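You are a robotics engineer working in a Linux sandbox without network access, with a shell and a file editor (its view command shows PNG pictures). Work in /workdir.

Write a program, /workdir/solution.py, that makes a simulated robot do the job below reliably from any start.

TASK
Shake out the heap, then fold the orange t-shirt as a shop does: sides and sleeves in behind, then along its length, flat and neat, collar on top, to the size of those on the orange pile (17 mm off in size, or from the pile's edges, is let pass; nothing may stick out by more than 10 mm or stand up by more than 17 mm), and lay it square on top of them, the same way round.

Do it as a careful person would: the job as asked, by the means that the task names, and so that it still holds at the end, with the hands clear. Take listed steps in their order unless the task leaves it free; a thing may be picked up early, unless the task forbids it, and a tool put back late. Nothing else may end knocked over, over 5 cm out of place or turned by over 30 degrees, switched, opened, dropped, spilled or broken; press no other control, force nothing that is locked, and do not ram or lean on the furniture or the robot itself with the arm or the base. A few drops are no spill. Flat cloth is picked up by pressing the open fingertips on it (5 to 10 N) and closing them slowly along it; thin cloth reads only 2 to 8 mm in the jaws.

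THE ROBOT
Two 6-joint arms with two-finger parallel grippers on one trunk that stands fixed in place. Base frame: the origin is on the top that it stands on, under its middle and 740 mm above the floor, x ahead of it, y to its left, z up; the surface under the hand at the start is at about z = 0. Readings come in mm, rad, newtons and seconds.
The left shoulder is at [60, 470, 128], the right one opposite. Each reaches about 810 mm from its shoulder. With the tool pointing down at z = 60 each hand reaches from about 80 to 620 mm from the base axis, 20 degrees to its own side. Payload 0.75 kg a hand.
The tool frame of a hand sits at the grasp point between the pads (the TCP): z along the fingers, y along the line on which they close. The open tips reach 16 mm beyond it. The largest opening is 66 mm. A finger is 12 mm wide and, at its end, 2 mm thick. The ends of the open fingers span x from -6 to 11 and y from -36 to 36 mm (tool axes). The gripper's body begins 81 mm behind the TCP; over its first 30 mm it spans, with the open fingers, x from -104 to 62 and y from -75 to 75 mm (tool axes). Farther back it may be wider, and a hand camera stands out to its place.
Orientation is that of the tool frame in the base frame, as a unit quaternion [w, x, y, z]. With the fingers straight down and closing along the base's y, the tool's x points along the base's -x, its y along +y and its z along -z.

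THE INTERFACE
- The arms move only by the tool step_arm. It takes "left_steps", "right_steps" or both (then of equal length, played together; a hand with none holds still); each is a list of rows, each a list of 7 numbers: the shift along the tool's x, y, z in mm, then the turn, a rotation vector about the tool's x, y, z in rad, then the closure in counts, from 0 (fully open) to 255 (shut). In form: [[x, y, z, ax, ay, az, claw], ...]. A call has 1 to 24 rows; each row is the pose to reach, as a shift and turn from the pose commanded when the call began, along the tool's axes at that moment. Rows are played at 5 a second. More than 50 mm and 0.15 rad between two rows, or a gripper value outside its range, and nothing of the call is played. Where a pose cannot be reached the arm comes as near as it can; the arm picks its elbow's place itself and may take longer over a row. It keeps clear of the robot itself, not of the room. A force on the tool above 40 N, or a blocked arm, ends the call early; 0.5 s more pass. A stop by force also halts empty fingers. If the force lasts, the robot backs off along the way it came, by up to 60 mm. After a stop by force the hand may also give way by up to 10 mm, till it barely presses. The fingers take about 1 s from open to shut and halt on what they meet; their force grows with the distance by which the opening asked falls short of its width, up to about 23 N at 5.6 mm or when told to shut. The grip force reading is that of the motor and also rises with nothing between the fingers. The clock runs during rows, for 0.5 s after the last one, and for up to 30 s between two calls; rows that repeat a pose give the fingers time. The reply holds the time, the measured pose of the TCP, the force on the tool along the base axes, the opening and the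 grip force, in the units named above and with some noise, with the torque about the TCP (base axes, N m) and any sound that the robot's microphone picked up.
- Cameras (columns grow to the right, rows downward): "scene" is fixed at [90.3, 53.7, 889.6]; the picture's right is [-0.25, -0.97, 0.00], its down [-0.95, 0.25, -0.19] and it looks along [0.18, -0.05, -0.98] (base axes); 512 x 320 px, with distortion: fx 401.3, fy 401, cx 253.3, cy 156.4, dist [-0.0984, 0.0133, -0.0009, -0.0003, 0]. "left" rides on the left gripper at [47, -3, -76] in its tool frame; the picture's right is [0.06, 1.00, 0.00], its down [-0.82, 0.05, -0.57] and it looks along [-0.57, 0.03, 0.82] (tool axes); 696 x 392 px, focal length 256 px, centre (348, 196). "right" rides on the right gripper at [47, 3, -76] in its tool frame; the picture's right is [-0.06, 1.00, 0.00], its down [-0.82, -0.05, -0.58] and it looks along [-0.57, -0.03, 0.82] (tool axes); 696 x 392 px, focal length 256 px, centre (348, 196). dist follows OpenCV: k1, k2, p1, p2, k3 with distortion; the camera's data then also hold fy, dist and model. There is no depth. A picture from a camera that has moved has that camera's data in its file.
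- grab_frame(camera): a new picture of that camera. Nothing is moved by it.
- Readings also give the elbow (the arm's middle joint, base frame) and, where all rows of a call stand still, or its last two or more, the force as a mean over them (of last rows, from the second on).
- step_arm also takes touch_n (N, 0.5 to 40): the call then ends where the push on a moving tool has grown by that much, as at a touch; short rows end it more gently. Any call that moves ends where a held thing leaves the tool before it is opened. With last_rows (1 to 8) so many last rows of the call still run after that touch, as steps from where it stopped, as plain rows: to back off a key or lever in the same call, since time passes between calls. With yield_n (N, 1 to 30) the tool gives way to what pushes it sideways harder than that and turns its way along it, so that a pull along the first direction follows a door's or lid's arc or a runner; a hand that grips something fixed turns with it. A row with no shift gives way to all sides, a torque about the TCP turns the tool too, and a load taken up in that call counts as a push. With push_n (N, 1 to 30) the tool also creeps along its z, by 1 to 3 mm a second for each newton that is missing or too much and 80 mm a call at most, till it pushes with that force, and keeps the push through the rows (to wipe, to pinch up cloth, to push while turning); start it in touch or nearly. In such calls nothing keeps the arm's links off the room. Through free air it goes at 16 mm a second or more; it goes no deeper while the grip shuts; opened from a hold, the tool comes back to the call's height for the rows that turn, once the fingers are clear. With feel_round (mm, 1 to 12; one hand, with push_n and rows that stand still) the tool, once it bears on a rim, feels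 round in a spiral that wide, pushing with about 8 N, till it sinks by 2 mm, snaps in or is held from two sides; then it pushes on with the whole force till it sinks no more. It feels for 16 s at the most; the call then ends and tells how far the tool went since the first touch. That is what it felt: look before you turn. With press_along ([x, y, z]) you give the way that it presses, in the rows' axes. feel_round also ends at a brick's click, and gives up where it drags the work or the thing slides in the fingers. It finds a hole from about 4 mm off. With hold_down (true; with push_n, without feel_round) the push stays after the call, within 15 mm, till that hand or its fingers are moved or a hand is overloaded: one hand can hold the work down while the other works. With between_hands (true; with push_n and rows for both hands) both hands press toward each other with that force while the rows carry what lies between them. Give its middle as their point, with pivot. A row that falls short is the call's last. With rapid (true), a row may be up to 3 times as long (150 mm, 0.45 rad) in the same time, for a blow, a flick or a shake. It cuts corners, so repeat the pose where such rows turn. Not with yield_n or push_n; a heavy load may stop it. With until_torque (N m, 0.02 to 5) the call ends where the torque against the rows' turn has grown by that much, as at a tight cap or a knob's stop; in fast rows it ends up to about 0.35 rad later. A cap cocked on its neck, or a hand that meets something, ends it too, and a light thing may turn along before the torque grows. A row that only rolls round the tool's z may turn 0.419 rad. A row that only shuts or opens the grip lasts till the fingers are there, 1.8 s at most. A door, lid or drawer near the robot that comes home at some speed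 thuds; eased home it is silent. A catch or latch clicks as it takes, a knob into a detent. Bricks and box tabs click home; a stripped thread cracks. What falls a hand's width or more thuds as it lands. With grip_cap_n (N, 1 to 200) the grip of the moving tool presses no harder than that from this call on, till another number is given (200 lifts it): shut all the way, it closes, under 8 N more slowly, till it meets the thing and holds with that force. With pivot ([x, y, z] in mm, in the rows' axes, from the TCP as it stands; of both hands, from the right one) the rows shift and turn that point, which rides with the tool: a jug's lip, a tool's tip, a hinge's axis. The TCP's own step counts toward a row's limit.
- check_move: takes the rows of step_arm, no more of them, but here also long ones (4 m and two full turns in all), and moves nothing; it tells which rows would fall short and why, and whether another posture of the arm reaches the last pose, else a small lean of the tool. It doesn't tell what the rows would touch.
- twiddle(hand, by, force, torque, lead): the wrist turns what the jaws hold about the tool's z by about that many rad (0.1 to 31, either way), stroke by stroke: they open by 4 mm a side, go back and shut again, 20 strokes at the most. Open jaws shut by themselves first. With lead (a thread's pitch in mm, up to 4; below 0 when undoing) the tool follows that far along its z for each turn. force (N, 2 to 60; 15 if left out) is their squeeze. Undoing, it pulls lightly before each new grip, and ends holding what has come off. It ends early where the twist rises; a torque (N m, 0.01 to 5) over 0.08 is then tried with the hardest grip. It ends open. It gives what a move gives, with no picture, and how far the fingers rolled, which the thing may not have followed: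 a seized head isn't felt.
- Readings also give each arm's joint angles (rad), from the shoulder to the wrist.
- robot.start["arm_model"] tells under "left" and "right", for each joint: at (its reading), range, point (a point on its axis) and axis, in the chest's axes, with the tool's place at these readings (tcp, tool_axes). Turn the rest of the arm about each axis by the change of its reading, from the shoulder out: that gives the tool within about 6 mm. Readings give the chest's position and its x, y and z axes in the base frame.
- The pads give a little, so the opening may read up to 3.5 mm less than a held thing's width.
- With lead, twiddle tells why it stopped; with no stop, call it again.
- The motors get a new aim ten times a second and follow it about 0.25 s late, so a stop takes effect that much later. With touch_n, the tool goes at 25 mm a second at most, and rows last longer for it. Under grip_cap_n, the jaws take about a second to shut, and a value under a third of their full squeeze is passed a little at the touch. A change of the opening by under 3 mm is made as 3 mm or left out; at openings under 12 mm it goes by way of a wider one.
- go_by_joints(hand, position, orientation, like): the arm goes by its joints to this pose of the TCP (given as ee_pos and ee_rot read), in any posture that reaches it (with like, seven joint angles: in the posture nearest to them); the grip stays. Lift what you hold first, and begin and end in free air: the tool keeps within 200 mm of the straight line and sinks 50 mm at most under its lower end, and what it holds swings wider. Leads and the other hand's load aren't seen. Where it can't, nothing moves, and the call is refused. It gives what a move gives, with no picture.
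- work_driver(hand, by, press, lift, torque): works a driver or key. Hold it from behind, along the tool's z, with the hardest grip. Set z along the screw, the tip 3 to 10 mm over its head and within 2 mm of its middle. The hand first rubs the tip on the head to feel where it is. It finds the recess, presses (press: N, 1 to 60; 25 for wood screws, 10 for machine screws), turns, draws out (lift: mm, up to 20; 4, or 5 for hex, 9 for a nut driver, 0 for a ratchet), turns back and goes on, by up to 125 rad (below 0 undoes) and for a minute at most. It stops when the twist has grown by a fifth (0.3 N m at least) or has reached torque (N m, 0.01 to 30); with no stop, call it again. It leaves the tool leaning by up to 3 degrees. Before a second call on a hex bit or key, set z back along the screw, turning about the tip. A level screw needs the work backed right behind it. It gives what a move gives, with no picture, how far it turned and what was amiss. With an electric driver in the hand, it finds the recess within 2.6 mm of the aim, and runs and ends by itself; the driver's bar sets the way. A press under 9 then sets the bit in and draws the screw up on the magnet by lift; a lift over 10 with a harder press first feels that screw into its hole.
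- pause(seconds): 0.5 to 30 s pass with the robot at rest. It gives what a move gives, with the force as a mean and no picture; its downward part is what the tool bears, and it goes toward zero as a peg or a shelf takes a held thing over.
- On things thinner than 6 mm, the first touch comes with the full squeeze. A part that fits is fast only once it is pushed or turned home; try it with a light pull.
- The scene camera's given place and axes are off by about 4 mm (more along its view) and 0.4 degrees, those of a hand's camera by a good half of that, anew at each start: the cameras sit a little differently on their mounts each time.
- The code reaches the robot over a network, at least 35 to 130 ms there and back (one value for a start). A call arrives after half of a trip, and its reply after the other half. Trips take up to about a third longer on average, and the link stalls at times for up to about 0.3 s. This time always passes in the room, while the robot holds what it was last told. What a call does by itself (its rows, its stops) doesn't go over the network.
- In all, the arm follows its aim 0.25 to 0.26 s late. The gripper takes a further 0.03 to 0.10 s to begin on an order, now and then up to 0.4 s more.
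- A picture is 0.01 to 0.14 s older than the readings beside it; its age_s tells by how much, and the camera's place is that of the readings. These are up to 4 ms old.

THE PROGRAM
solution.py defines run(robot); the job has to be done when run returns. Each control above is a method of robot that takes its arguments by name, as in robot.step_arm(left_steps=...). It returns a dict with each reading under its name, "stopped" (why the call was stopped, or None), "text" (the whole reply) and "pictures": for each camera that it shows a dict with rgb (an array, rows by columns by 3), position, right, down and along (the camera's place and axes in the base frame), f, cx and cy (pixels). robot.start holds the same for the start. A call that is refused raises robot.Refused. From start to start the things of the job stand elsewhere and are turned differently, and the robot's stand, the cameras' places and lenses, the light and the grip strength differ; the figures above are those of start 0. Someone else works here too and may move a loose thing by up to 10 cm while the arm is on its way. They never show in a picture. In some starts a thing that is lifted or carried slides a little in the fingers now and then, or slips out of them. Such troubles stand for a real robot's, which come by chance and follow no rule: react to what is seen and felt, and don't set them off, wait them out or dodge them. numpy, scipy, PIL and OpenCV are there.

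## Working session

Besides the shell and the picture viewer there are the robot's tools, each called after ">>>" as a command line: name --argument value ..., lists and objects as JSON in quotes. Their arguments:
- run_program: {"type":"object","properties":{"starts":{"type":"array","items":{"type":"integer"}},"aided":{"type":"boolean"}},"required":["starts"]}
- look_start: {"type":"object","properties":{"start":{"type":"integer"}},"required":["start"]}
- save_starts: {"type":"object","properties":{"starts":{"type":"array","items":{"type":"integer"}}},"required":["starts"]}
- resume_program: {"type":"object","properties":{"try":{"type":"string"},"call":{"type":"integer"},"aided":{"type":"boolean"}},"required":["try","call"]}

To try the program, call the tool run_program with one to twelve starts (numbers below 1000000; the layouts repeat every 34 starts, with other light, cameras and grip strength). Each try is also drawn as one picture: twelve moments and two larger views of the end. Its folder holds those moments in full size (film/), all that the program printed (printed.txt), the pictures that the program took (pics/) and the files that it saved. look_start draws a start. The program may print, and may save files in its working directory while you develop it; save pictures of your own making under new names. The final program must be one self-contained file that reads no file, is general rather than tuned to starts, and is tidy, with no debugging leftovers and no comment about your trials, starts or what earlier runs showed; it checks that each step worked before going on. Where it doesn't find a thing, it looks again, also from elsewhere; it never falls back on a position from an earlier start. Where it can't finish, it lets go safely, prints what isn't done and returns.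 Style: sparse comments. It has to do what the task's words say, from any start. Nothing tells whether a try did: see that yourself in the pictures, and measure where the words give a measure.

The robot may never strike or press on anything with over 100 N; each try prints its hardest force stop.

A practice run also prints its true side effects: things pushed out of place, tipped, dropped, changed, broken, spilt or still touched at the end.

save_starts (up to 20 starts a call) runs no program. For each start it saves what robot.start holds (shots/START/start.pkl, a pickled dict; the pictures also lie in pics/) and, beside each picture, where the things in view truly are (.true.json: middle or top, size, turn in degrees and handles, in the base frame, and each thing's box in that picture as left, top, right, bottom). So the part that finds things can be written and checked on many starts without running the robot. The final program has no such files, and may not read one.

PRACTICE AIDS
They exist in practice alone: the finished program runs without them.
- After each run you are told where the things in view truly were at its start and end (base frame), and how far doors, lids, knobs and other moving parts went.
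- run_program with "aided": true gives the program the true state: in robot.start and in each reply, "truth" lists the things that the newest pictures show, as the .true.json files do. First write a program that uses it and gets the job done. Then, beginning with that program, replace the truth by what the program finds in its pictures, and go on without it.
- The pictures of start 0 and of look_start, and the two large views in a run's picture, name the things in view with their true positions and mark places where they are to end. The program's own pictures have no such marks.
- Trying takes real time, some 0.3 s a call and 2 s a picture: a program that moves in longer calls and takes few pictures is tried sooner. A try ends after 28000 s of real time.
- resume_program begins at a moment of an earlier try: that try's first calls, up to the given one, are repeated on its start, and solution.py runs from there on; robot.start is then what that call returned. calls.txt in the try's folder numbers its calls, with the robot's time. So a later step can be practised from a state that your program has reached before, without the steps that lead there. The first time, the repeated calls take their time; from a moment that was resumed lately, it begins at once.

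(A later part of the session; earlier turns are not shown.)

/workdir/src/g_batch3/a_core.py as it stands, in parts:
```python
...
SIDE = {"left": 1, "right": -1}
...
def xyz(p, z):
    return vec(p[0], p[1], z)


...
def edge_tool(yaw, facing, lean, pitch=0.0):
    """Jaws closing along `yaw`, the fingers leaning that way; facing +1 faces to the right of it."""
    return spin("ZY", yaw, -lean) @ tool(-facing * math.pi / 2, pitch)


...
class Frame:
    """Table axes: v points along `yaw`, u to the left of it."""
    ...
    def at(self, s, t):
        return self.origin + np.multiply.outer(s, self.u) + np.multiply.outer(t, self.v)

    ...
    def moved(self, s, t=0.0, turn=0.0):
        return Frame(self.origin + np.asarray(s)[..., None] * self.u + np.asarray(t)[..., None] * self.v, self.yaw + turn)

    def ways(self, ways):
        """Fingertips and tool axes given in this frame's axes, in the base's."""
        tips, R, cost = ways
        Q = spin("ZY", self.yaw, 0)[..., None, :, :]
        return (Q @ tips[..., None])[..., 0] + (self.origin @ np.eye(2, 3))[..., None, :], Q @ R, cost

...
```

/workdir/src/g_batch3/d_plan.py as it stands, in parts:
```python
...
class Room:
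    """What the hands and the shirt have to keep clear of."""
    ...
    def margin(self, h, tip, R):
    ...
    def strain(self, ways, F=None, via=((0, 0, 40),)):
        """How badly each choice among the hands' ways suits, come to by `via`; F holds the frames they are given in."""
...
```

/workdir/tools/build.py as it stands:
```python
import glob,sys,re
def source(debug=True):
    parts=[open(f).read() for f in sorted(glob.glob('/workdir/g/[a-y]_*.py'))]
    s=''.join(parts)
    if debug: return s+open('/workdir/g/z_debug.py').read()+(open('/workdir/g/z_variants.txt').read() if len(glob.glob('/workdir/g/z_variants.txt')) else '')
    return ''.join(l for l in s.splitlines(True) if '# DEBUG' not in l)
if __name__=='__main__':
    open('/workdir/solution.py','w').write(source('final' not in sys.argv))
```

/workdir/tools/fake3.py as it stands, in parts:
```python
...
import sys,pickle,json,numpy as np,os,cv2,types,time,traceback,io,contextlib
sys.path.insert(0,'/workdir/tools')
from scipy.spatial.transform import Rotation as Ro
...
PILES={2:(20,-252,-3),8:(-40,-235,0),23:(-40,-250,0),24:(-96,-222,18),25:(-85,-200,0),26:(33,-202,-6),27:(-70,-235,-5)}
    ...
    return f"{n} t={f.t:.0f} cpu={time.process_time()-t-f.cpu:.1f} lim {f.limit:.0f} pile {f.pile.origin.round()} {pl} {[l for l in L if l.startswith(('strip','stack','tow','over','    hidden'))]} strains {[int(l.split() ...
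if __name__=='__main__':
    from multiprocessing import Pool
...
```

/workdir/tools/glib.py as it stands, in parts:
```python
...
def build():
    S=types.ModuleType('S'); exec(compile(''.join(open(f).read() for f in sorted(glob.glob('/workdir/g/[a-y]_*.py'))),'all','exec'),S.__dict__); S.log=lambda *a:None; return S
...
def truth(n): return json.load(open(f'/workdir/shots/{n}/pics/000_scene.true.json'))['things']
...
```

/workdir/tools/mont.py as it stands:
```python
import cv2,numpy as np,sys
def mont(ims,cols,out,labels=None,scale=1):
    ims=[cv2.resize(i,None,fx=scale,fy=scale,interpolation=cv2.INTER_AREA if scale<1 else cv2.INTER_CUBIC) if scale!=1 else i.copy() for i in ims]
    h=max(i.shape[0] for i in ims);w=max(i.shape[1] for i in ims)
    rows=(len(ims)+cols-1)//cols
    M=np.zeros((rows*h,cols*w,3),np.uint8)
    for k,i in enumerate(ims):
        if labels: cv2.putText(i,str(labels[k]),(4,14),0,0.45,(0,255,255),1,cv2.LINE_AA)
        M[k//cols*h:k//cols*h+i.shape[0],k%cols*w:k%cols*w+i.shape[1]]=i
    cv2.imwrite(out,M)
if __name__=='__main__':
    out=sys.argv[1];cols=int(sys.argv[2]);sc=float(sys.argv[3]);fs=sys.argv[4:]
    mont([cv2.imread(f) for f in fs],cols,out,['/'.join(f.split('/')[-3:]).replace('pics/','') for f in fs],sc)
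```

View /workdir/view/a.png

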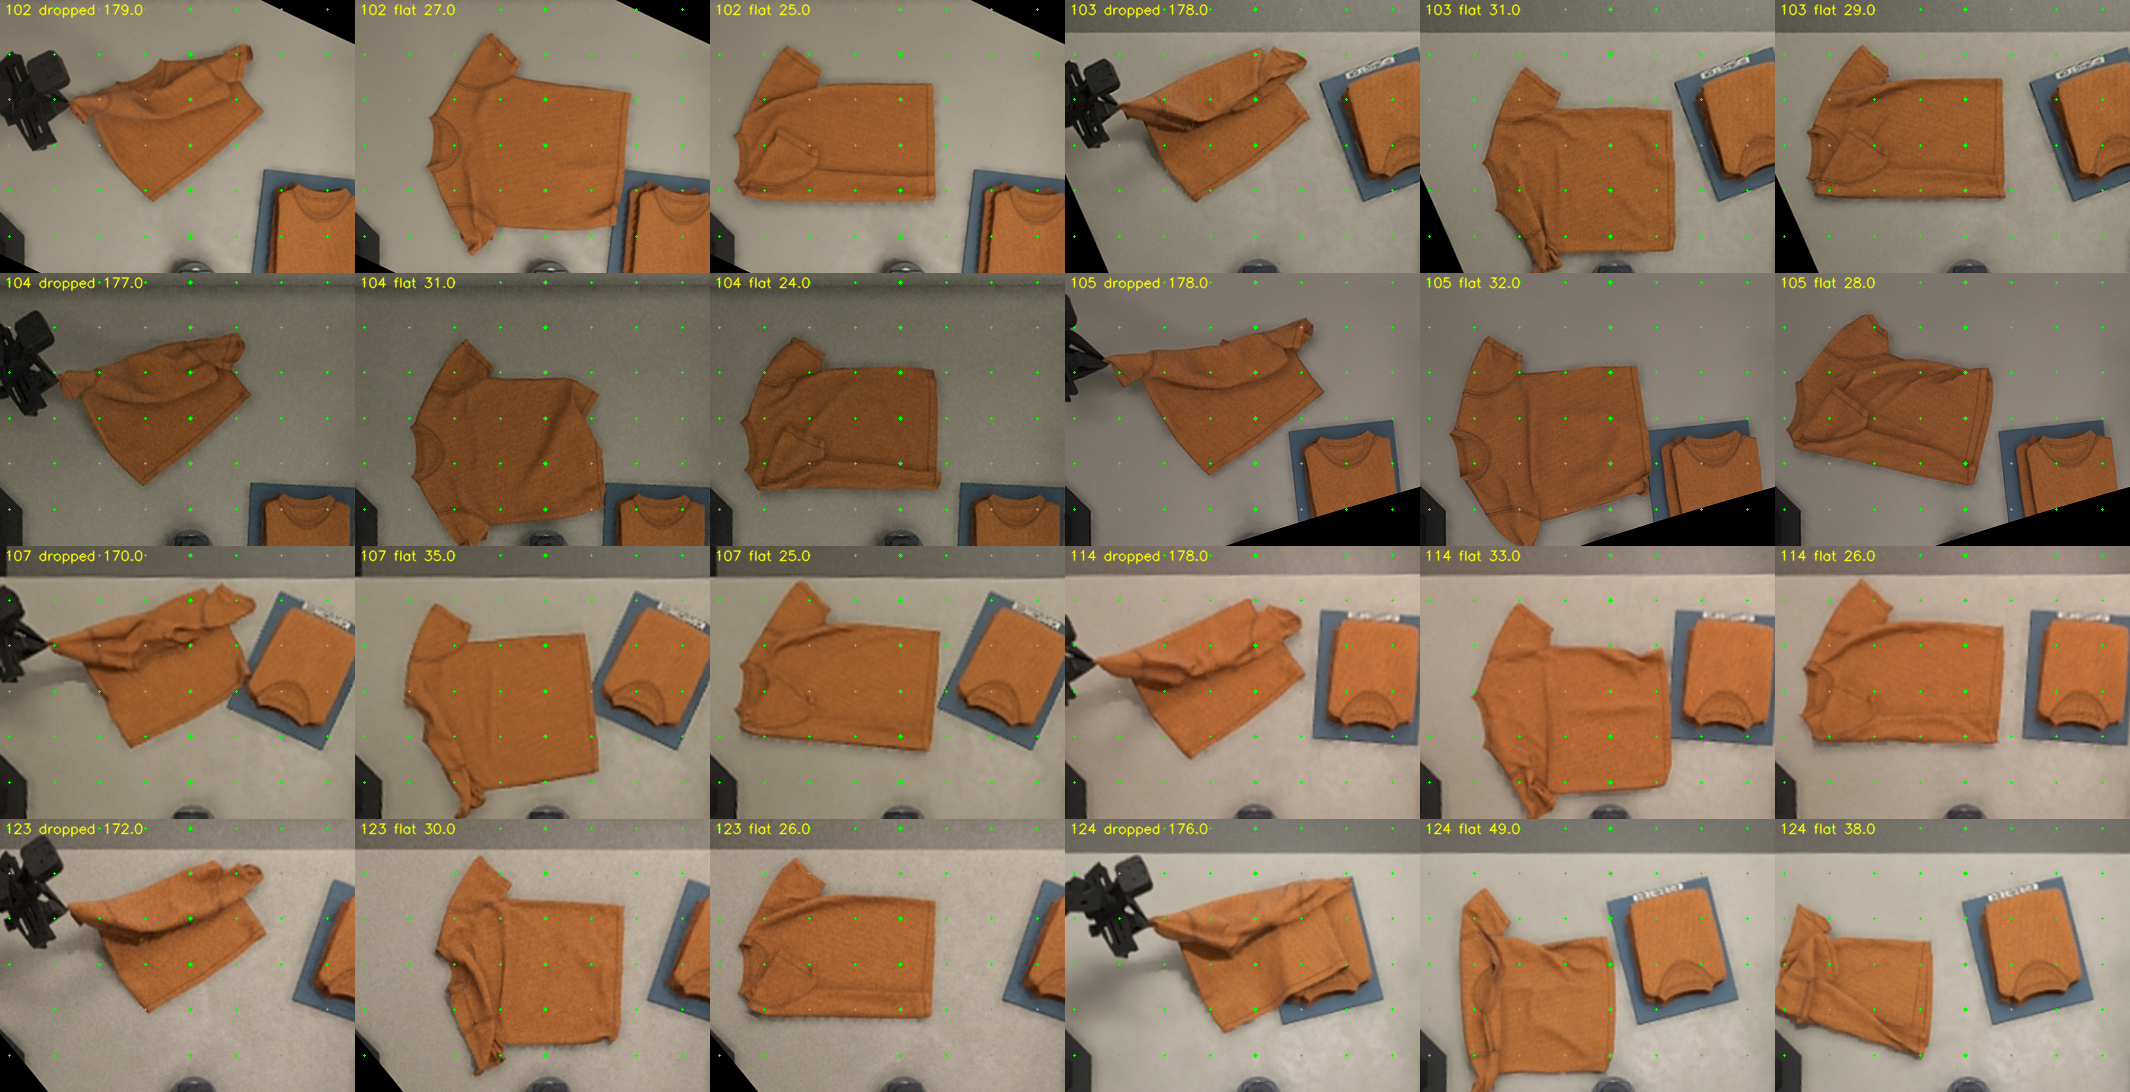

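```bash
cd /workdir && for d in 020_start102 020_start104 020_start103 022_start170 022_start172 022_start174 022_start180; do echo "## $d"; awk '/== flat/{n++} n==1' runs/$d/log.txt | awk '/^line/{print} /GRIP/{p=1} p' | grep -v -e strain -e '==' | cut -c1-165 | head -22 | grep -v -e '^\[t.* 1r'; done; diff <(sed -n '/def turn_over/,/def first_fold/p' src/g_batch2/f_job.py) <(sed -n '/def turn_over/,/def first_fold/p' g/f_job.py)
```

```text
## 020_start102
line -59 collar 107 length 404
GRIP right op 3.2 in 18 side 1
GRIP left op 3.6 in 18 side -1
    stretch 379 -0.2
    truth [[130,-142,10],[370,-175,2],[511,159,10],[80,185,4],[327,251,2]] open 0.86 top 46.0
    stretch 383 5.0
[t=82.5 r=1112] 9r  | l [350,296,400] e[-4,2,5] op 3.6 F[-7,1,-10] | r [350,-85,400] e[0,-6,-1] op 3.2 F[-6,-7,-10]
    truth [[367,-78,163],[362,-95,381],[368,239,290],[311,238,85],[335,325,329]] open 0.15 top 425.0
[t=84.2 r=1138] 5r ['rapid'] | l [350,296,400] e[-1,4,5] op 3.6 F[-8,1,-11] | r [350,-85,400] e[-4,-6,1] op 3.2 F[-6,-7,-11]
    truth [[364,-77,165],[359,-95,383],[366,239,291],[314,237,86],[348,326,328]] open 0.14 top 427.0
[t=88.9 r=1224] 20r  | l [213,321,26] e[2,-1,8] op 3.2 F[1,0,3] | r [213,-60,26] e[4,0,6] op 3.2 F[1,2,2]
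    truth [[434,-55,2],[237,-66,21],[336,276,13],[509,255,1],[281,353,2]] open 0.73 top 48.0
[t=89.9 r=1252] 2r  | l [196,322,1] e[2,-2,7] op 3.2 F[0,-1,4] | r [194,-60,3] e[5,1,7] op 3.2 F[1,2,3]
    truth [[424,-59,2],[219,-66,7],[324,277,15],[506,260,1],[272,355,2]] open 0.75 top 24.0
[t=91.6 r=1273] 5r  | l [199,357,12] e[-3,2,3] op 33.8 F[-5,5,0] | r [199,-95,16] e[1,-1,-5] op 33.8 F[0,8,-2]
    truth [[423,-58,2],[227,-65,7],[325,277,14],[506,260,1],[276,358,2]] open 0.76 top 25.0
[t=92.8 r=1277] 3r  | l [199,357,102] e[-5,5,-3] op 33.8 F[0,-1,-5] | r [199,-95,106] e[1,-6,-10] op 33.8 F[0,-1,-5]
    truth [[423,-58,2],[227,-65,7],[325,277,14],[506,260,1],[276,358,2]] open 0.76 top 25.0
[t=96.1 r=1281] 12r  | l [300,530,250] e[-5,0,2] op 65.9 F[-5,-2,-6] | r [300,-530,250] e[-2,0,-5] op 65.5 F[-5,2,-5]
    truth [[423,-58,2],[227,-65,7],[325,277,14],[506,260,1],[276,358,2]] open 0.76 top 25.0
## 020_start104
line -64 collar 112 length 370
GRIP right op 3.1 in 16 side -3
GRIP left op 2.7 in 18 side -2
    stretch 349 -0.3
    truth [[110,-131,3],[314,-118,14],[436,201,8],[24,164,12],[244,286,3]] open 0.83 top 55.0
    stretch 359 6.4
[t=80.6 r=1060] 9r  | l [300,273,400] e[-5,3,5] op 2.7 F[-6,2,-10] | r [300,-85,400] e[-2,-1,3] op 2.7 F[-7,-8,-12]
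    truth [[283,-103,151],[297,-101,384],[320,224,293],[244,207,76],[279,303,310]] open 0.18 top 423.0
[t=82.5 r=1081] 5r ['rapid'] | l [300,273,400] e[-4,6,4] op 2.7 F[-8,3,-10] | r [300,-85,400] e[-1,2,5] op 2.7 F[-7,-9,-13]
    truth [[290,-100,153],[298,-98,385],[322,227,293],[268,209,74],[287,306,309]] open 0.15 top 422.0
[t=86.9 r=1132] 19r  | l [163,298,26] e[0,3,10] op 2.7 F[-1,4,-2] | r [163,-60,26] e[7,1,8] op 2.7 F[1,2,3]
    truth [[407,-70,2],[188,-85,15],[277,251,11],[459,226,16],[243,334,2]] open 0.75 top 45.0
[t=87.8 r=1147] 2r  | l [148,296,-1] e[1,-1,12] op 2.7 F[1,0,5] | r [141,-61,1] e[7,1,8] op 2.7 F[0,1,4]
    truth [[396,-80,2],[171,-88,2],[271,247,11],[458,226,16],[241,332,2]] open 0.77 top 24.0
[t=89.4 r=1164] 5r  | l [152,330,10] e[-2,3,7] op 33.5 F[-2,6,0] | r [146,-96,14] e[4,2,-1] op 33.9 F[-1,10,-1]
    truth [[396,-80,2],[177,-89,5],[272,247,11],[458,226,16],[241,332,2]] open 0.77 top 24.0
[t=90.6 r=1166] 3r  | l [153,328,100] e[0,4,1] op 33.5 F[0,-1,-5] | r [146,-96,104] e[3,-3,-9] op 34.3 F[0,-1,-5]
    truth [[396,-80,2],[177,-89,5],[272,247,11],[458,226,16],[241,332,2]] open 0.77 top 24.0
[t=94.1 r=1169] 12r  | l [300,530,250] e[-5,3,3] op 65.9 F[-4,-2,-5] | r [300,-530,250] e[-1,4,4] op 65.9 F[-5,2,-6]
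    truth [[396,-80,2],[177,-89,5],[272,247,11],[458,226,16],[241,332,2]] open 0.77 top 24.0
## 020_start103
line -55 collar 116 length 396
GRIP right op 3.2 in 16 side -2
GRIP left op 3.2 in 18 side -1
    stretch 372 0.0
    truth [[81,-135,3],[333,-131,2],[433,214,2],[28,170,3],[243,268,5]] open 0.82 top 58.0
    stretch 374 5.9
[t=86.9 r=1128] 9r  | l [350,265,400] e[-3,9,2] op 3.2 F[-7,2,-8] | r [350,-103,400] e[-1,-6,1] op 3.2 F[-6,-4,-8]
    truth [[346,-103,154],[364,-107,377],[378,218,288],[312,200,89],[330,295,328]] open 0.15 top 422.0
[t=88.6 r=1152] 5r ['rapid'] | l [350,265,400] e[-3,10,5] op 3.2 F[-7,2,-9] | r [350,-103,400] e[2,-4,2] op 3.2 F[-7,-6,-11]
    truth [[359,-99,155],[368,-105,377],[380,222,291],[324,204,89],[329,297,331]] open 0.15 top 425.0
[t=93.0 r=1213] 19r  | l [213,290,26] e[6,0,11] op 3.2 F[1,-1,3] | r [213,-78,26] e[9,-2,9] op 3.0 F[0,2,2]
    truth [[462,-75,2],[254,-88,20],[340,249,12],[506,236,8],[270,328,3]] open 0.71 top 55.0
[t=94.0 r=1224] 2r  | l [192,289,-2] e[6,1,11] op 3.2 F[1,0,5] | r [189,-76,0] e[9,-1,9] op 3.0 F[1,1,6]
    truth [[446,-81,2],[233,-87,8],[326,252,17],[503,234,8],[265,327,2]] open 0.74 top 28.0
[t=95.5 r=1245] 5r  | l [195,324,8] e[1,3,4] op 33.6 F[-4,4,0] | r [195,-111,13] e[2,0,0] op 33.6 F[-1,10,0]
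    truth [[437,-75,2],[227,-75,5],[332,261,15],[504,233,8],[276,343,2]] open 0.74 top 29.0
[t=96.7 r=1256] 3r  | l [195,324,98] e[0,4,-3] op 33.6 F[0,-2,-5] | r [195,-111,103] e[2,-7,-12] op 33.6 F[0,0,-6]
    truth [[437,-75,2],[227,-75,5],[332,262,14],[504,233,8],[275,343,2]] open 0.75 top 29.0
[t=100.0 r=1261] 12r  | l [300,530,250] e[-1,5,1] op 66.0 F[-4,-2,-4] | r [300,-530,250] e[-4,-2,0] op 66.0 F[-5,1,-5]
    truth [[437,-75,2],[227,-75,5],[332,262,14],[504,233,8],[275,343,2]] open 0.75 top 29.0
## 022_start170
line -55 collar 121 length 394
GRIP right op 3.7 in 18 side 0
GRIP left op 2.7 in 19 side -1
    stretch 376 -1.6
    truth [[414,-338,10],[216,-324,2],[114,-22,3],[541,-24,7],[345,84,2]] open 0.84 top 54.0
    stretch 381 8.0
[t=86.0 r=703] 9r  | l [295,53,400] e[6,0,-17] op 2.7 F[0,0,-6] | r [381,-314,400] e[-4,-4,3] op 3.7 F[-8,0,-9]
    truth [[392,-324,388],[348,-351,179],[299,-68,57],[333,-8,296],[295,70,273]] open 0.16 top 425.0
[t=87.7 r=719] 5r ['rapid'] | l [295,53,400] e[-3,7,0] op 2.7 F[-4,8,-12] | r [381,-314,400] e[-4,-4,6] op 3.7 F[-10,-1,-12]
    truth [[392,-321,389],[356,-342,178],[287,-56,71],[322,-4,314],[286,78,289]] open 0.15 top 428.0
[t=92.2 r=762] 19r  | l [156,46,26] e[8,2,6] op 2.7 F[1,0,4] | r [242,-321,26] e[4,0,8] op 3.7 F[0,-1,3]
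    truth [[266,-325,19],[418,-292,2],[481,11,17],[266,12,10],[245,92,2]] open 0.72 top 53.0
[t=93.3 r=773] 2r  | l [133,41,3] e[9,6,4] op 2.7 F[0,8,4] | r [223,-324,1] e[4,0,8] op 3.7 F[1,1,5]
    TIGHT left -1 row 1 [[133.0, 41.0, 3.0]]
    truth [[250,-327,6],[414,-295,2],[470,16,13],[251,13,9],[229,93,3]] open 0.75 top 31.0
[t=94.9 r=786] 5r  | l [131,76,16] e[8,0,-4] op 34.0 F[-1,-10,-1] | r [232,-358,12] e[-3,-2,5] op 34.0 F[-6,-1,0]
    TIGHT left 2 row 0 [[136.0, 43.0, 5.0]]
    truth [[253,-325,7],[414,-295,2],[470,16,13],[251,13,9],[231,93,2]] open 0.76 top 26.0
[t=96.0 r=791] 3r  | l [131,76,106] e[8,8,-14] op 34.3 F[0,2,-5] | r [232,-358,102] e[-4,-3,-3] op 34.0 F[0,2,-4]
    truth [[253,-325,7],[414,-295,2],[470,16,13],[251,13,9],[231,93,2]] open 0.76 top 26.0
[t=100.1 r=796] 16r  | l [300,530,250] e[1,5,-8] op 66.0 F[-1,-1,-4] | r [300,-530,250] e[-4,-1,2] op 65.6 F[-5,2,-5]
## 022_start172
line -55 collar 134 length 346
GRIP right op 5.4 in 17 side -1
GRIP left op 2.4 in 20 side -2
    stretch 319 -2.4
    truth [[371,-304,36],[180,-283,2],[84,5,10],[504,-26,8],[317,96,2]] open 0.8 top 60.0
    stretch 334 8.4
[t=88.2 r=696] 9r  | l [306,25,400] e[8,2,-11] op 2.4 F[1,1,-6] | r [381,-296,400] e[-4,-3,2] op 3.5 F[-8,-2,-11]
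    truth [[379,-313,402],[375,-334,158],[308,-60,35],[340,0,315],[281,57,260]] open 0.19 top 421.0
[t=90.0 r=709] 5r ['rapid'] | l [306,25,400] e[0,8,6] op 2.4 F[-8,9,-10] | r [381,-296,400] e[-3,-4,2] op 3.5 F[-9,-1,-10]
    truth [[381,-313,403],[370,-318,156],[299,-44,50],[342,9,335],[265,63,279]] open 0.19 top 427.0
[t=94.8 r=754] 21r  | l [166,18,26] e[3,1,11] op 2.4 F[0,1,3] | r [242,-303,26] e[1,-1,5] op 3.5 F[1,-1,2]
    truth [[245,-318,33],[448,-284,2],[473,15,13],[255,8,13],[282,90,2]] open 0.71 top 46.0
[t=95.8 r=763] 2r  | l [149,14,-2] e[7,1,17] op 2.4 F[0,-1,3] | r [226,-305,4] e[1,-2,5] op 3.2 F[1,0,5]
    TIGHT left -9 row 1 [[149.0, 14.0, -2.0]]
    ! right hand out of reach, approached as far as the arm can: row 2 (row 2: the arm would meet the robot's body; short by 7.0 mm and 0.0 rad)
    truth [[230,-322,12],[438,-285,2],[472,13,13],[246,3,13],[270,89,2]] open 0.73 top 34.0
[t=96.6 r=771] 2r  | l [149,14,-2] e[7,1,17] op 2.4 F[0,0,4] | r [226,-305,4] e[0,-2,5] op 3.2 F[1,1,6]
    TIGHT left -9 row 1 [[149.0, 14.0, -2.0]]
    ! right hand out of reach, approached as far as the arm can: row 1 (row 1: the arm would meet the robot's body; short by 9.0 mm and 0.0 rad)
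    truth [[230,-322,11],[438,-286,2],[472,12,13],[246,3,13],[270,89,2]] open 0.73 top 34.0
[t=97.4 r=777] 2r  | l [149,14,-2] e[7,1,17] op 2.4 F[0,-1,3] | r [226,-305,4] e[0,-2,5] op 3.2 F[1,0,6]
## 022_start174
line -64 collar 112 length 395
GRIP right op 3.2 in 17 side -2
GRIP left op 3.8 in 19 side -2
    stretch 372 -1.2
    truth [[364,-318,19],[177,-274,2],[103,32,35],[455,19,8],[268,105,6]] open 0.71 top 61.0
    stretch 377 5.6
[t=90.9 r=760] 9r  | l [294,49,400] e[-1,8,3] op 3.8 F[-5,6,-9] | r [331,-322,400] e[-3,-4,2] op 3.2 F[-5,0,-8]
    truth [[340,-332,378],[307,-318,181],[263,-27,98],[319,2,301],[303,84,321]] open 0.17 top 425.0
[t=92.6 r=774] 5r ['rapid'] | l [294,49,400] e[-3,8,6] op 3.8 F[-5,7,-11] | r [331,-322,400] e[-2,-4,5] op 3.2 F[-6,-1,-8]
    truth [[341,-332,381],[313,-319,184],[265,-26,100],[317,3,304],[306,82,325]] open 0.16 top 428.0
[t=97.2 r=812] 19r  | l [155,60,26] e[1,2,11] op 3.8 F[-1,-1,3] | r [192,-311,26] e[3,-2,7] op 3.0 F[-1,-2,1]
    truth [[220,-322,20],[382,-301,2],[409,-12,15],[270,21,12],[222,98,2]] open 0.67 top 55.0
[t=98.2 r=822] 2r  | l [139,56,-2] e[2,1,10] op 3.8 F[0,-1,3] | r [174,-310,2] e[4,0,8] op 3.0 F[1,1,4]
    truth [[207,-320,8],[380,-303,2],[409,-12,15],[262,22,13],[214,97,2]] open 0.68 top 32.0
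[t=99.8 r=834] 5r  | l [141,91,11] e[1,3,-2] op 33.8 F[0,-6,-3] | r [180,-345,12] e[1,-3,4] op 33.5 F[-1,-4,-1]
    truth [[215,-320,7],[380,-303,2],[409,-12,15],[263,21,12],[217,98,2]] open 0.69 top 32.0
[t=101.1 r=835] 3r  | l [141,91,101] e[-1,7,-7] op 34.0 F[0,-1,-5] | r [180,-345,102] e[1,-4,-1] op 33.5 F[-1,0,-4]
    truth [[215,-320,7],[380,-303,2],[409,-12,15],[263,21,12],[217,98,2]] open 0.69 top 32.0
[t=105.3 r=838] 16r  | l [300,530,250] e[-1,4,-8] op 66.0 F[0,-1,-5] | r [300,-530,250] e[-1,-2,1] op 66.0 F[-5,3,-5]
    truth [[215,-320,7],[380,-303,2],[409,-12,15],[263,21,12],[217,98,2]] open 0.69 top 32.0
## 022_start180
line -55 collar 128 length 381
GRIP right op 4.0 in 17 side -1
GRIP left op 2.5 in 21 side -1
    stretch 360 0.8
    truth [[429,-342,22],[226,-333,2],[113,-32,14],[545,-26,7],[339,61,2]] open 0.83 top 54.0
    stretch 375 7.0
[t=88.5 r=669] 9r  | l [306,72,400] e[2,-1,-14] op 2.5 F[1,0,-4] | r [465,-265,400] e[-5,-5,5] op 2.3 F[-9,-2,-8]
    truth [[461,-273,390],[455,-302,160],[303,-44,52],[374,34,308],[292,82,270]] open 0.2 top 423.0
[t=90.2 r=680] 5r ['rapid'] | l [306,72,400] e[-6,6,0] op 2.5 F[-3,6,-9] | r [465,-265,400] e[-3,-4,6] op 2.3 F[-10,-1,-10]
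    truth [[464,-272,391],[450,-289,160],[309,-32,64],[361,35,319],[282,88,284]] open 0.17 top 424.0
[t=95.1 r=721] 21r  | l [171,36,26] e[6,4,4] op 2.5 F[1,6,2] | r [330,-301,26] e[-2,-2,4] op 2.3 F[7,3,-2]
    truth [[336,-303,17],[541,-219,2],[487,82,9],[281,27,25],[255,103,2]] open 0.76 top 48.0
[t=96.1 r=730] 2r  | l [152,25,5] e[9,5,7] op 2.5 F[1,8,3] | r [318,-305,5] e[2,0,12] op 2.3 F[0,0,3]
    TIGHT left -2 row 1 [[152.0, 25.0, 5.0]]
    ! right hand out of reach, approached as far as the arm can: row 2 (row 2: the arm would meet the robot's body; short by 5.0 mm and 0.0 rad)
    truth [[329,-304,5],[536,-219,2],[480,83,11],[266,17,27],[237,100,2]] open 0.77 top 40.0
[t=97.7 r=746] 5r  | l [151,65,25] e[0,-5,-11] op 33.4 F[1,-8,-2] | r [338,-334,18] e[-5,-1,3] op 34.3 F[-3,0,-3]
    truth [[333,-301,4],[536,-219,2],[480,83,11],[271,16,20],[238,100,2]] open 0.79 top 38.0
[t=98.9 r=749] 3r  | l [151,65,115] e[0,0,-17] op 33.5 F[1,-1,-3] | r [338,-334,108] e[-4,-2,-4] op 34.3 F[1,0,-4]
    truth [[333,-301,4],[536,-219,2],[480,83,11],[271,16,20],[238,100,2]] open 0.79 top 38.0
[t=103.0 r=753] 16r  | l [300,530,250] e[-1,-3,-14] op 66.0 F[1,0,-4] | r [300,-530,250] e[-3,-1,2] op 65.8 F[-4,1,-4]
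16c16
<         far = self.farthest_out(F, 245, 0, 400)
---
>         far = self.farthest_out(F, 245, (400, 350), (0, 350))
```

```bash
cd /workdir && cat > tools/reach2.py <<'E'
import sys; sys.path.insert(0,'/workdir/tools')
import glib,numpy as np,math
from fake3 import PILES
S=glib.build()
def pile_of(n):
    T=glib.truth(n);p=[t for t in T if t['name'].startswith('folded') and t['centre'][2]>30]
    x,y,a=(*p[0]['centre'][:2],p[0]['yaw']+90) if p else PILES[n%34]
    a=math.radians(a)
    return S.Frame((x,-y),-a) if y<0 else S.Frame((x,y),a)
if __name__=='__main__':
  for n in range(34):
    pile=pile_of(n);room=S.Room();room.pile=pile;room.limit=700
    home=S.Frame(pile.at(0,5-233/2),pile.yaw-math.pi/2)
    far=np.sign(home.v[1]);out=[]
    for d in (0,30,60,100,140):
        G=home.moved(.79*d,-far*.61*d);ways={}
        for h in S.HANDS:
            sg=far*S.SIDE[h]
            sk,le,pi=(a.ravel() for a in np.meshgrid((-.3,0,.3),(-.3,0,.3,.6),np.arange(-.6,1.21,.15)))
            R=S.edge_tool(G.yaw+math.pi/2+sk,-sg,le,pi)
            ways[h]=(np.tile(S.xyz(G.at(20,sg*68),68),(len(sk),1)),R,0*sk+.01*abs(pi-.4)+.01*abs(sk)+.01*abs(le-.3))
            P=(sk,le,pi)
        st=room.strain(ways,via=());i,j=np.unravel_index(st.argmin(),st.shape)
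        m=[room.margin(h,*ways[h][:2])[k] for h,k in zip(S.HANDS,(i,j))]
        out.append(f"d{d}: {m[0]:.0f},{m[1]:.0f} L{[round(float(p[i]),1) for p in P]} R{[round(float(p[j]),1) for p in P]}")
        if min(m)>5: break
    print(n,pile.origin.round(),round(pile.yaw,2),len(out)-1,out[0] if len(out)==1 else ' | '.join(o.split(' L')[0] for o in out[:-1])+' | '+out[-1])
E
python3 tools/reach2.py; for n in 177 202; do echo "## $n"; grep -B14 TROUBLE runs/022_start$n/log.txt | grep -v truth | cut -c1-230; done
```

```text
0 [ 99. 257.] 0.09 0 d0: 32,25 L[0.0, 0.3, 0.2] R[0.0, -0.3, 0.5]
1 [345. 298.] 2.81 0 d0: 84,31 L[0.0, 0.3, 0.5] R[0.0, 0.6, 1.2]
2 [ 20. 252.] 0.05 1 d0: 47,-11 | d30: 32,12 L[0.0, 0.3, 0.5] R[0.3, -0.3, 0.9]
3 [150. 202.] -0.12 0 d0: 44,53 L[0.0, 0.3, 0.0] R[0.0, -0.3, 0.5]
4 [ -7. 217.] -0.3 4 d0: 42,-49 | d30: 38,-37 | d60: 40,-31 | d100: 41,-5 | d140: 30,8 L[0.0, 0.3, 0.5] R[-0.3, -0.3, -0.4]
5 [341. 236.] 3.6 2 d0: 84,-26 | d30: 76,3 | d60: 71,28 L[0.0, 0.3, 0.5] R[-0.3, -0.3, 1.1]
6 [314. 333.] 3.05 1 d0: 84,-2 | d30: 76,13 L[0.0, 0.3, 0.5] R[-0.3, 0.6, 1.2]
7 [315. 154.] 3.02 0 d0: 84,30 L[0.0, 0.3, 0.5] R[0.0, 0.3, 0.6]
8 [-40. 235.] -0.0 4 d0: 84,-37 | d30: 76,-32 | d60: 66,-24 | d100: 54,-5 | d140: 49,14 L[0.0, 0.3, 0.5] R[-0.3, -0.3, -0.1]
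9 [ 78. 217.] 0.02 0 d0: 34,31 L[0.0, 0.3, 0.3] R[0.3, -0.3, 0.5]
10 [120. 252.] 0.07 0 d0: 22,29 L[0.0, 0.3, 0.2] R[0.0, -0.3, 0.5]
11 [181. 209.] 0.07 0 d0: 32,21 L[0.0, 0.3, 0.2] R[0.0, 0.3, 0.6]
12 [321. 254.] 3.23 0 d0: 84,29 L[0.0, 0.3, 0.5] R[-0.3, 0.3, 1.2]
13 [324. 267.] 3.33 0 d0: 84,15 L[0.0, 0.3, 0.5] R[-0.3, -0.3, 1.2]
14 [190. 245.] -0.14 0 d0: 26,24 L[0.0, 0.3, -0.1] R[0.0, -0.3, 0.5]
15 [252. 191.] 3.44 0 d0: 84,24 L[0.0, 0.3, 0.5] R[0.0, -0.3, 0.6]
16 [ 89. 270.] 0.1 0 d0: 33,28 L[0.0, 0.3, 0.2] R[0.0, -0.3, 0.6]
17 [164. 238.] 0.45 0 d0: 25,56 L[0.0, 0.3, 0.5] R[0.0, 0.3, 0.5]
18 [ -3. 210.] -0.1 3 d0: 50,-41 | d30: 42,-27 | d60: 37,-11 | d100: 36,8 L[0.0, 0.3, 0.5] R[-0.3, -0.3, -0.1]
19 [  6. 219.] -0.16 3 d0: 31,-39 | d30: 23,-27 | d60: 47,-9 | d100: 21,10 L[0.0, 0.3, 0.5] R[-0.3, -0.3, -0.1]
20 [351. 309.] 3.18 1 d0: 84,-21 | d30: 76,13 L[0.0, 0.3, 0.5] R[-0.3, 0.0, 1.2]
21 [309. 376.] 3.49 4 d0: 84,-100 | d30: 76,-70 | d60: 71,-40 | d100: 69,-9 | d140: 69,27 L[0.0, 0.3, 0.5] R[-0.3, 0.0, 1.2]
22 [331. 136.] 2.91 0 d0: 84,26 L[0.0, 0.3, 0.5] R[0.0, 0.3, 0.5]
23 [-40. 250.] -0.0 4 d0: 84,-44 | d30: 73,-40 | d60: 60,-23 | d100: 47,-2 | d140: 40,15 L[0.0, 0.3, 0.5] R[0.3, -0.3, 0.2]
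24 [-96. 222.] -0.31 4 d0: 84,-107 | d30: 76,-81 | d60: 71,-64 | d100: 68,-47 | d140: 40,-34 L[0.0, 0.3, 0.6] R[-0.3, -0.3, -0.6]
25 [-85. 200.] -0.0 4 d0: 84,-68 | d30: 76,-45 | d60: 71,-25 | d100: 69,-32 | d140: 69,-17 L[0.0, 0.3, 0.5] R[-0.3, -0.3, -0.4]
26 [ 33. 202.] 0.1 0 d0: 64,9 L[0.0, 0.3, 0.5] R[0.3, -0.3, 0.6]
27 [-70. 235.] 0.09 4 d0: 84,-38 | d30: 76,-35 | d60: 71,-27 | d100: 69,-14 | d140: 69,1 L[0.0, 0.3, 0.5] R[0.3, -0.3, 0.2]
28 [351. 392.] 3.25 4 d0: 84,-91 | d30: 76,-63 | d60: 71,-35 | d100: 69,2 | d140: 69,28 L[0.0, 0.3, 0.5] R[-0.3, 0.3, 1.2]
29 [ 46. 238.] -0.14 2 d0: 20,-15 | d30: 40,3 | d60: 42,20 L[0.0, 0.3, 0.2] R[0.3, -0.3, 0.5]
30 [327. 384.] 3.12 3 d0: 84,-57 | d30: 76,-31 | d60: 71,-21 | d100: 69,18 L[0.0, 0.3, 0.5] R[-0.3, 0.6, 1.2]
31 [199. 219.] -0.33 0 d0: 25,21 L[0.0, -0.3, 0.5] R[0.0, 0.0, 0.5]
32 [351. 156.] 2.71 0 d0: 42,39 L[0.0, 0.3, 0.5] R[0.0, 0.3, 0.5]
33 [-23. 249.] -0.05 4 d0: 65,-47 | d30: 51,-37 | d60: 40,-18 | d100: 30,2 | d140: 27,22 L[0.0, 0.3, 0.5] R[0.3, -0.3, 0.2]
## 177
[t=98.7 r=753] 5r ['rapid'] | l [313,-158,400] e[5,-4,-5] op 6.0 F[-5,13,-8] | r [381,-446,400] e[-5,-4,5] op 4.3 F[-7,4,-10]
[t=103.4 r=799] 18r  | l [174,-165,26] e[5,-1,-1] op 3.6 F[1,-4,4] | r [242,-453,26] e[5,-3,7] op 4.1 F[2,1,3]
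[t=104.2 r=805] 2r  | l [155,-167,10] e[16,-1,13] op 3.6 F[1,5,5] | r [222,-453,2] e[19,-2,26] op 4.1 F[2,-1,4]
    ! right hand out of reach, approached as far as the arm can: row 1 (row 1: the arm would meet the robot's body; short by 8.0 mm and 0.0 rad)
[t=105.0 r=812] 2r  | l [155,-167,10] e[12,-2,12] op 3.8 F[1,13,5] | r [222,-453,2] e[19,-2,26] op 4.1 F[1,0,4]
    ! right hand out of reach, approached as far as the arm can: row 1 (row 1: the arm would meet the robot's body; short by 16.0 mm and 0.017 rad)
[t=105.8 r=819] 2r  | l [155,-167,10] e[12,-2,12] op 3.8 F[1,6,8] | r [222,-453,2] e[19,-2,26] op 4.1 F[2,0,4]
    ! right hand out of reach, approached as far as the arm can: row 1 (row 1: the arm would meet the robot's body; short by 17.0 mm and 0.017 rad)
TROUBLE an arm did not get where it should
## 202
    align left [ 24. -21.] rim -5.1
[t=165.5 r=1131] 23r ['push_n'] | l [531,-191,14] e[-12,10,9] op 32.0 F[-8,11,2] | r [478,-439,13] e[-4,-5,7] op 32.0 F[8,1,-1]
    TIGHT left -36 row 1 [[522.0, -185.0, 19.0]]
    ! left hand out of reach, approached as far as the arm can: row 1 (row 1: joint 2 at its end (1 is at the shoulder); short by 2.0 mm and 0.035 rad)
[t=166.8 r=1144] 3r  | l [519,-181,17] e[-3,-1,6] op 16.0 F[-12,9,3] | r [470,-443,5] e[4,-2,15] op 16.0 F[7,1,0]
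    TIGHT left -14 row 2 [[519.0, -181.0, 17.0]]
    ! left hand out of reach, approached as far as the arm can: row 1 (row 1: joint 2 at its end (1 is at the shoulder); short by 3.0 mm and 0.052 rad)
[t=167.6 r=1151] 1r  | l [516,-182,25] e[1,3,-4] op 0.0 F[-9,12,1] | r [470,-443,25] e[0,-2,6] op 0.0 F[0,0,-4]
    TIGHT left -8 row 0 [[516.0, -182.0, 25.0]]
GRIP right op 0.0 in 26 side 2
GRIP left op 0.0 in 34 side -18
TROUBLE the fingers did not get the cloth
```

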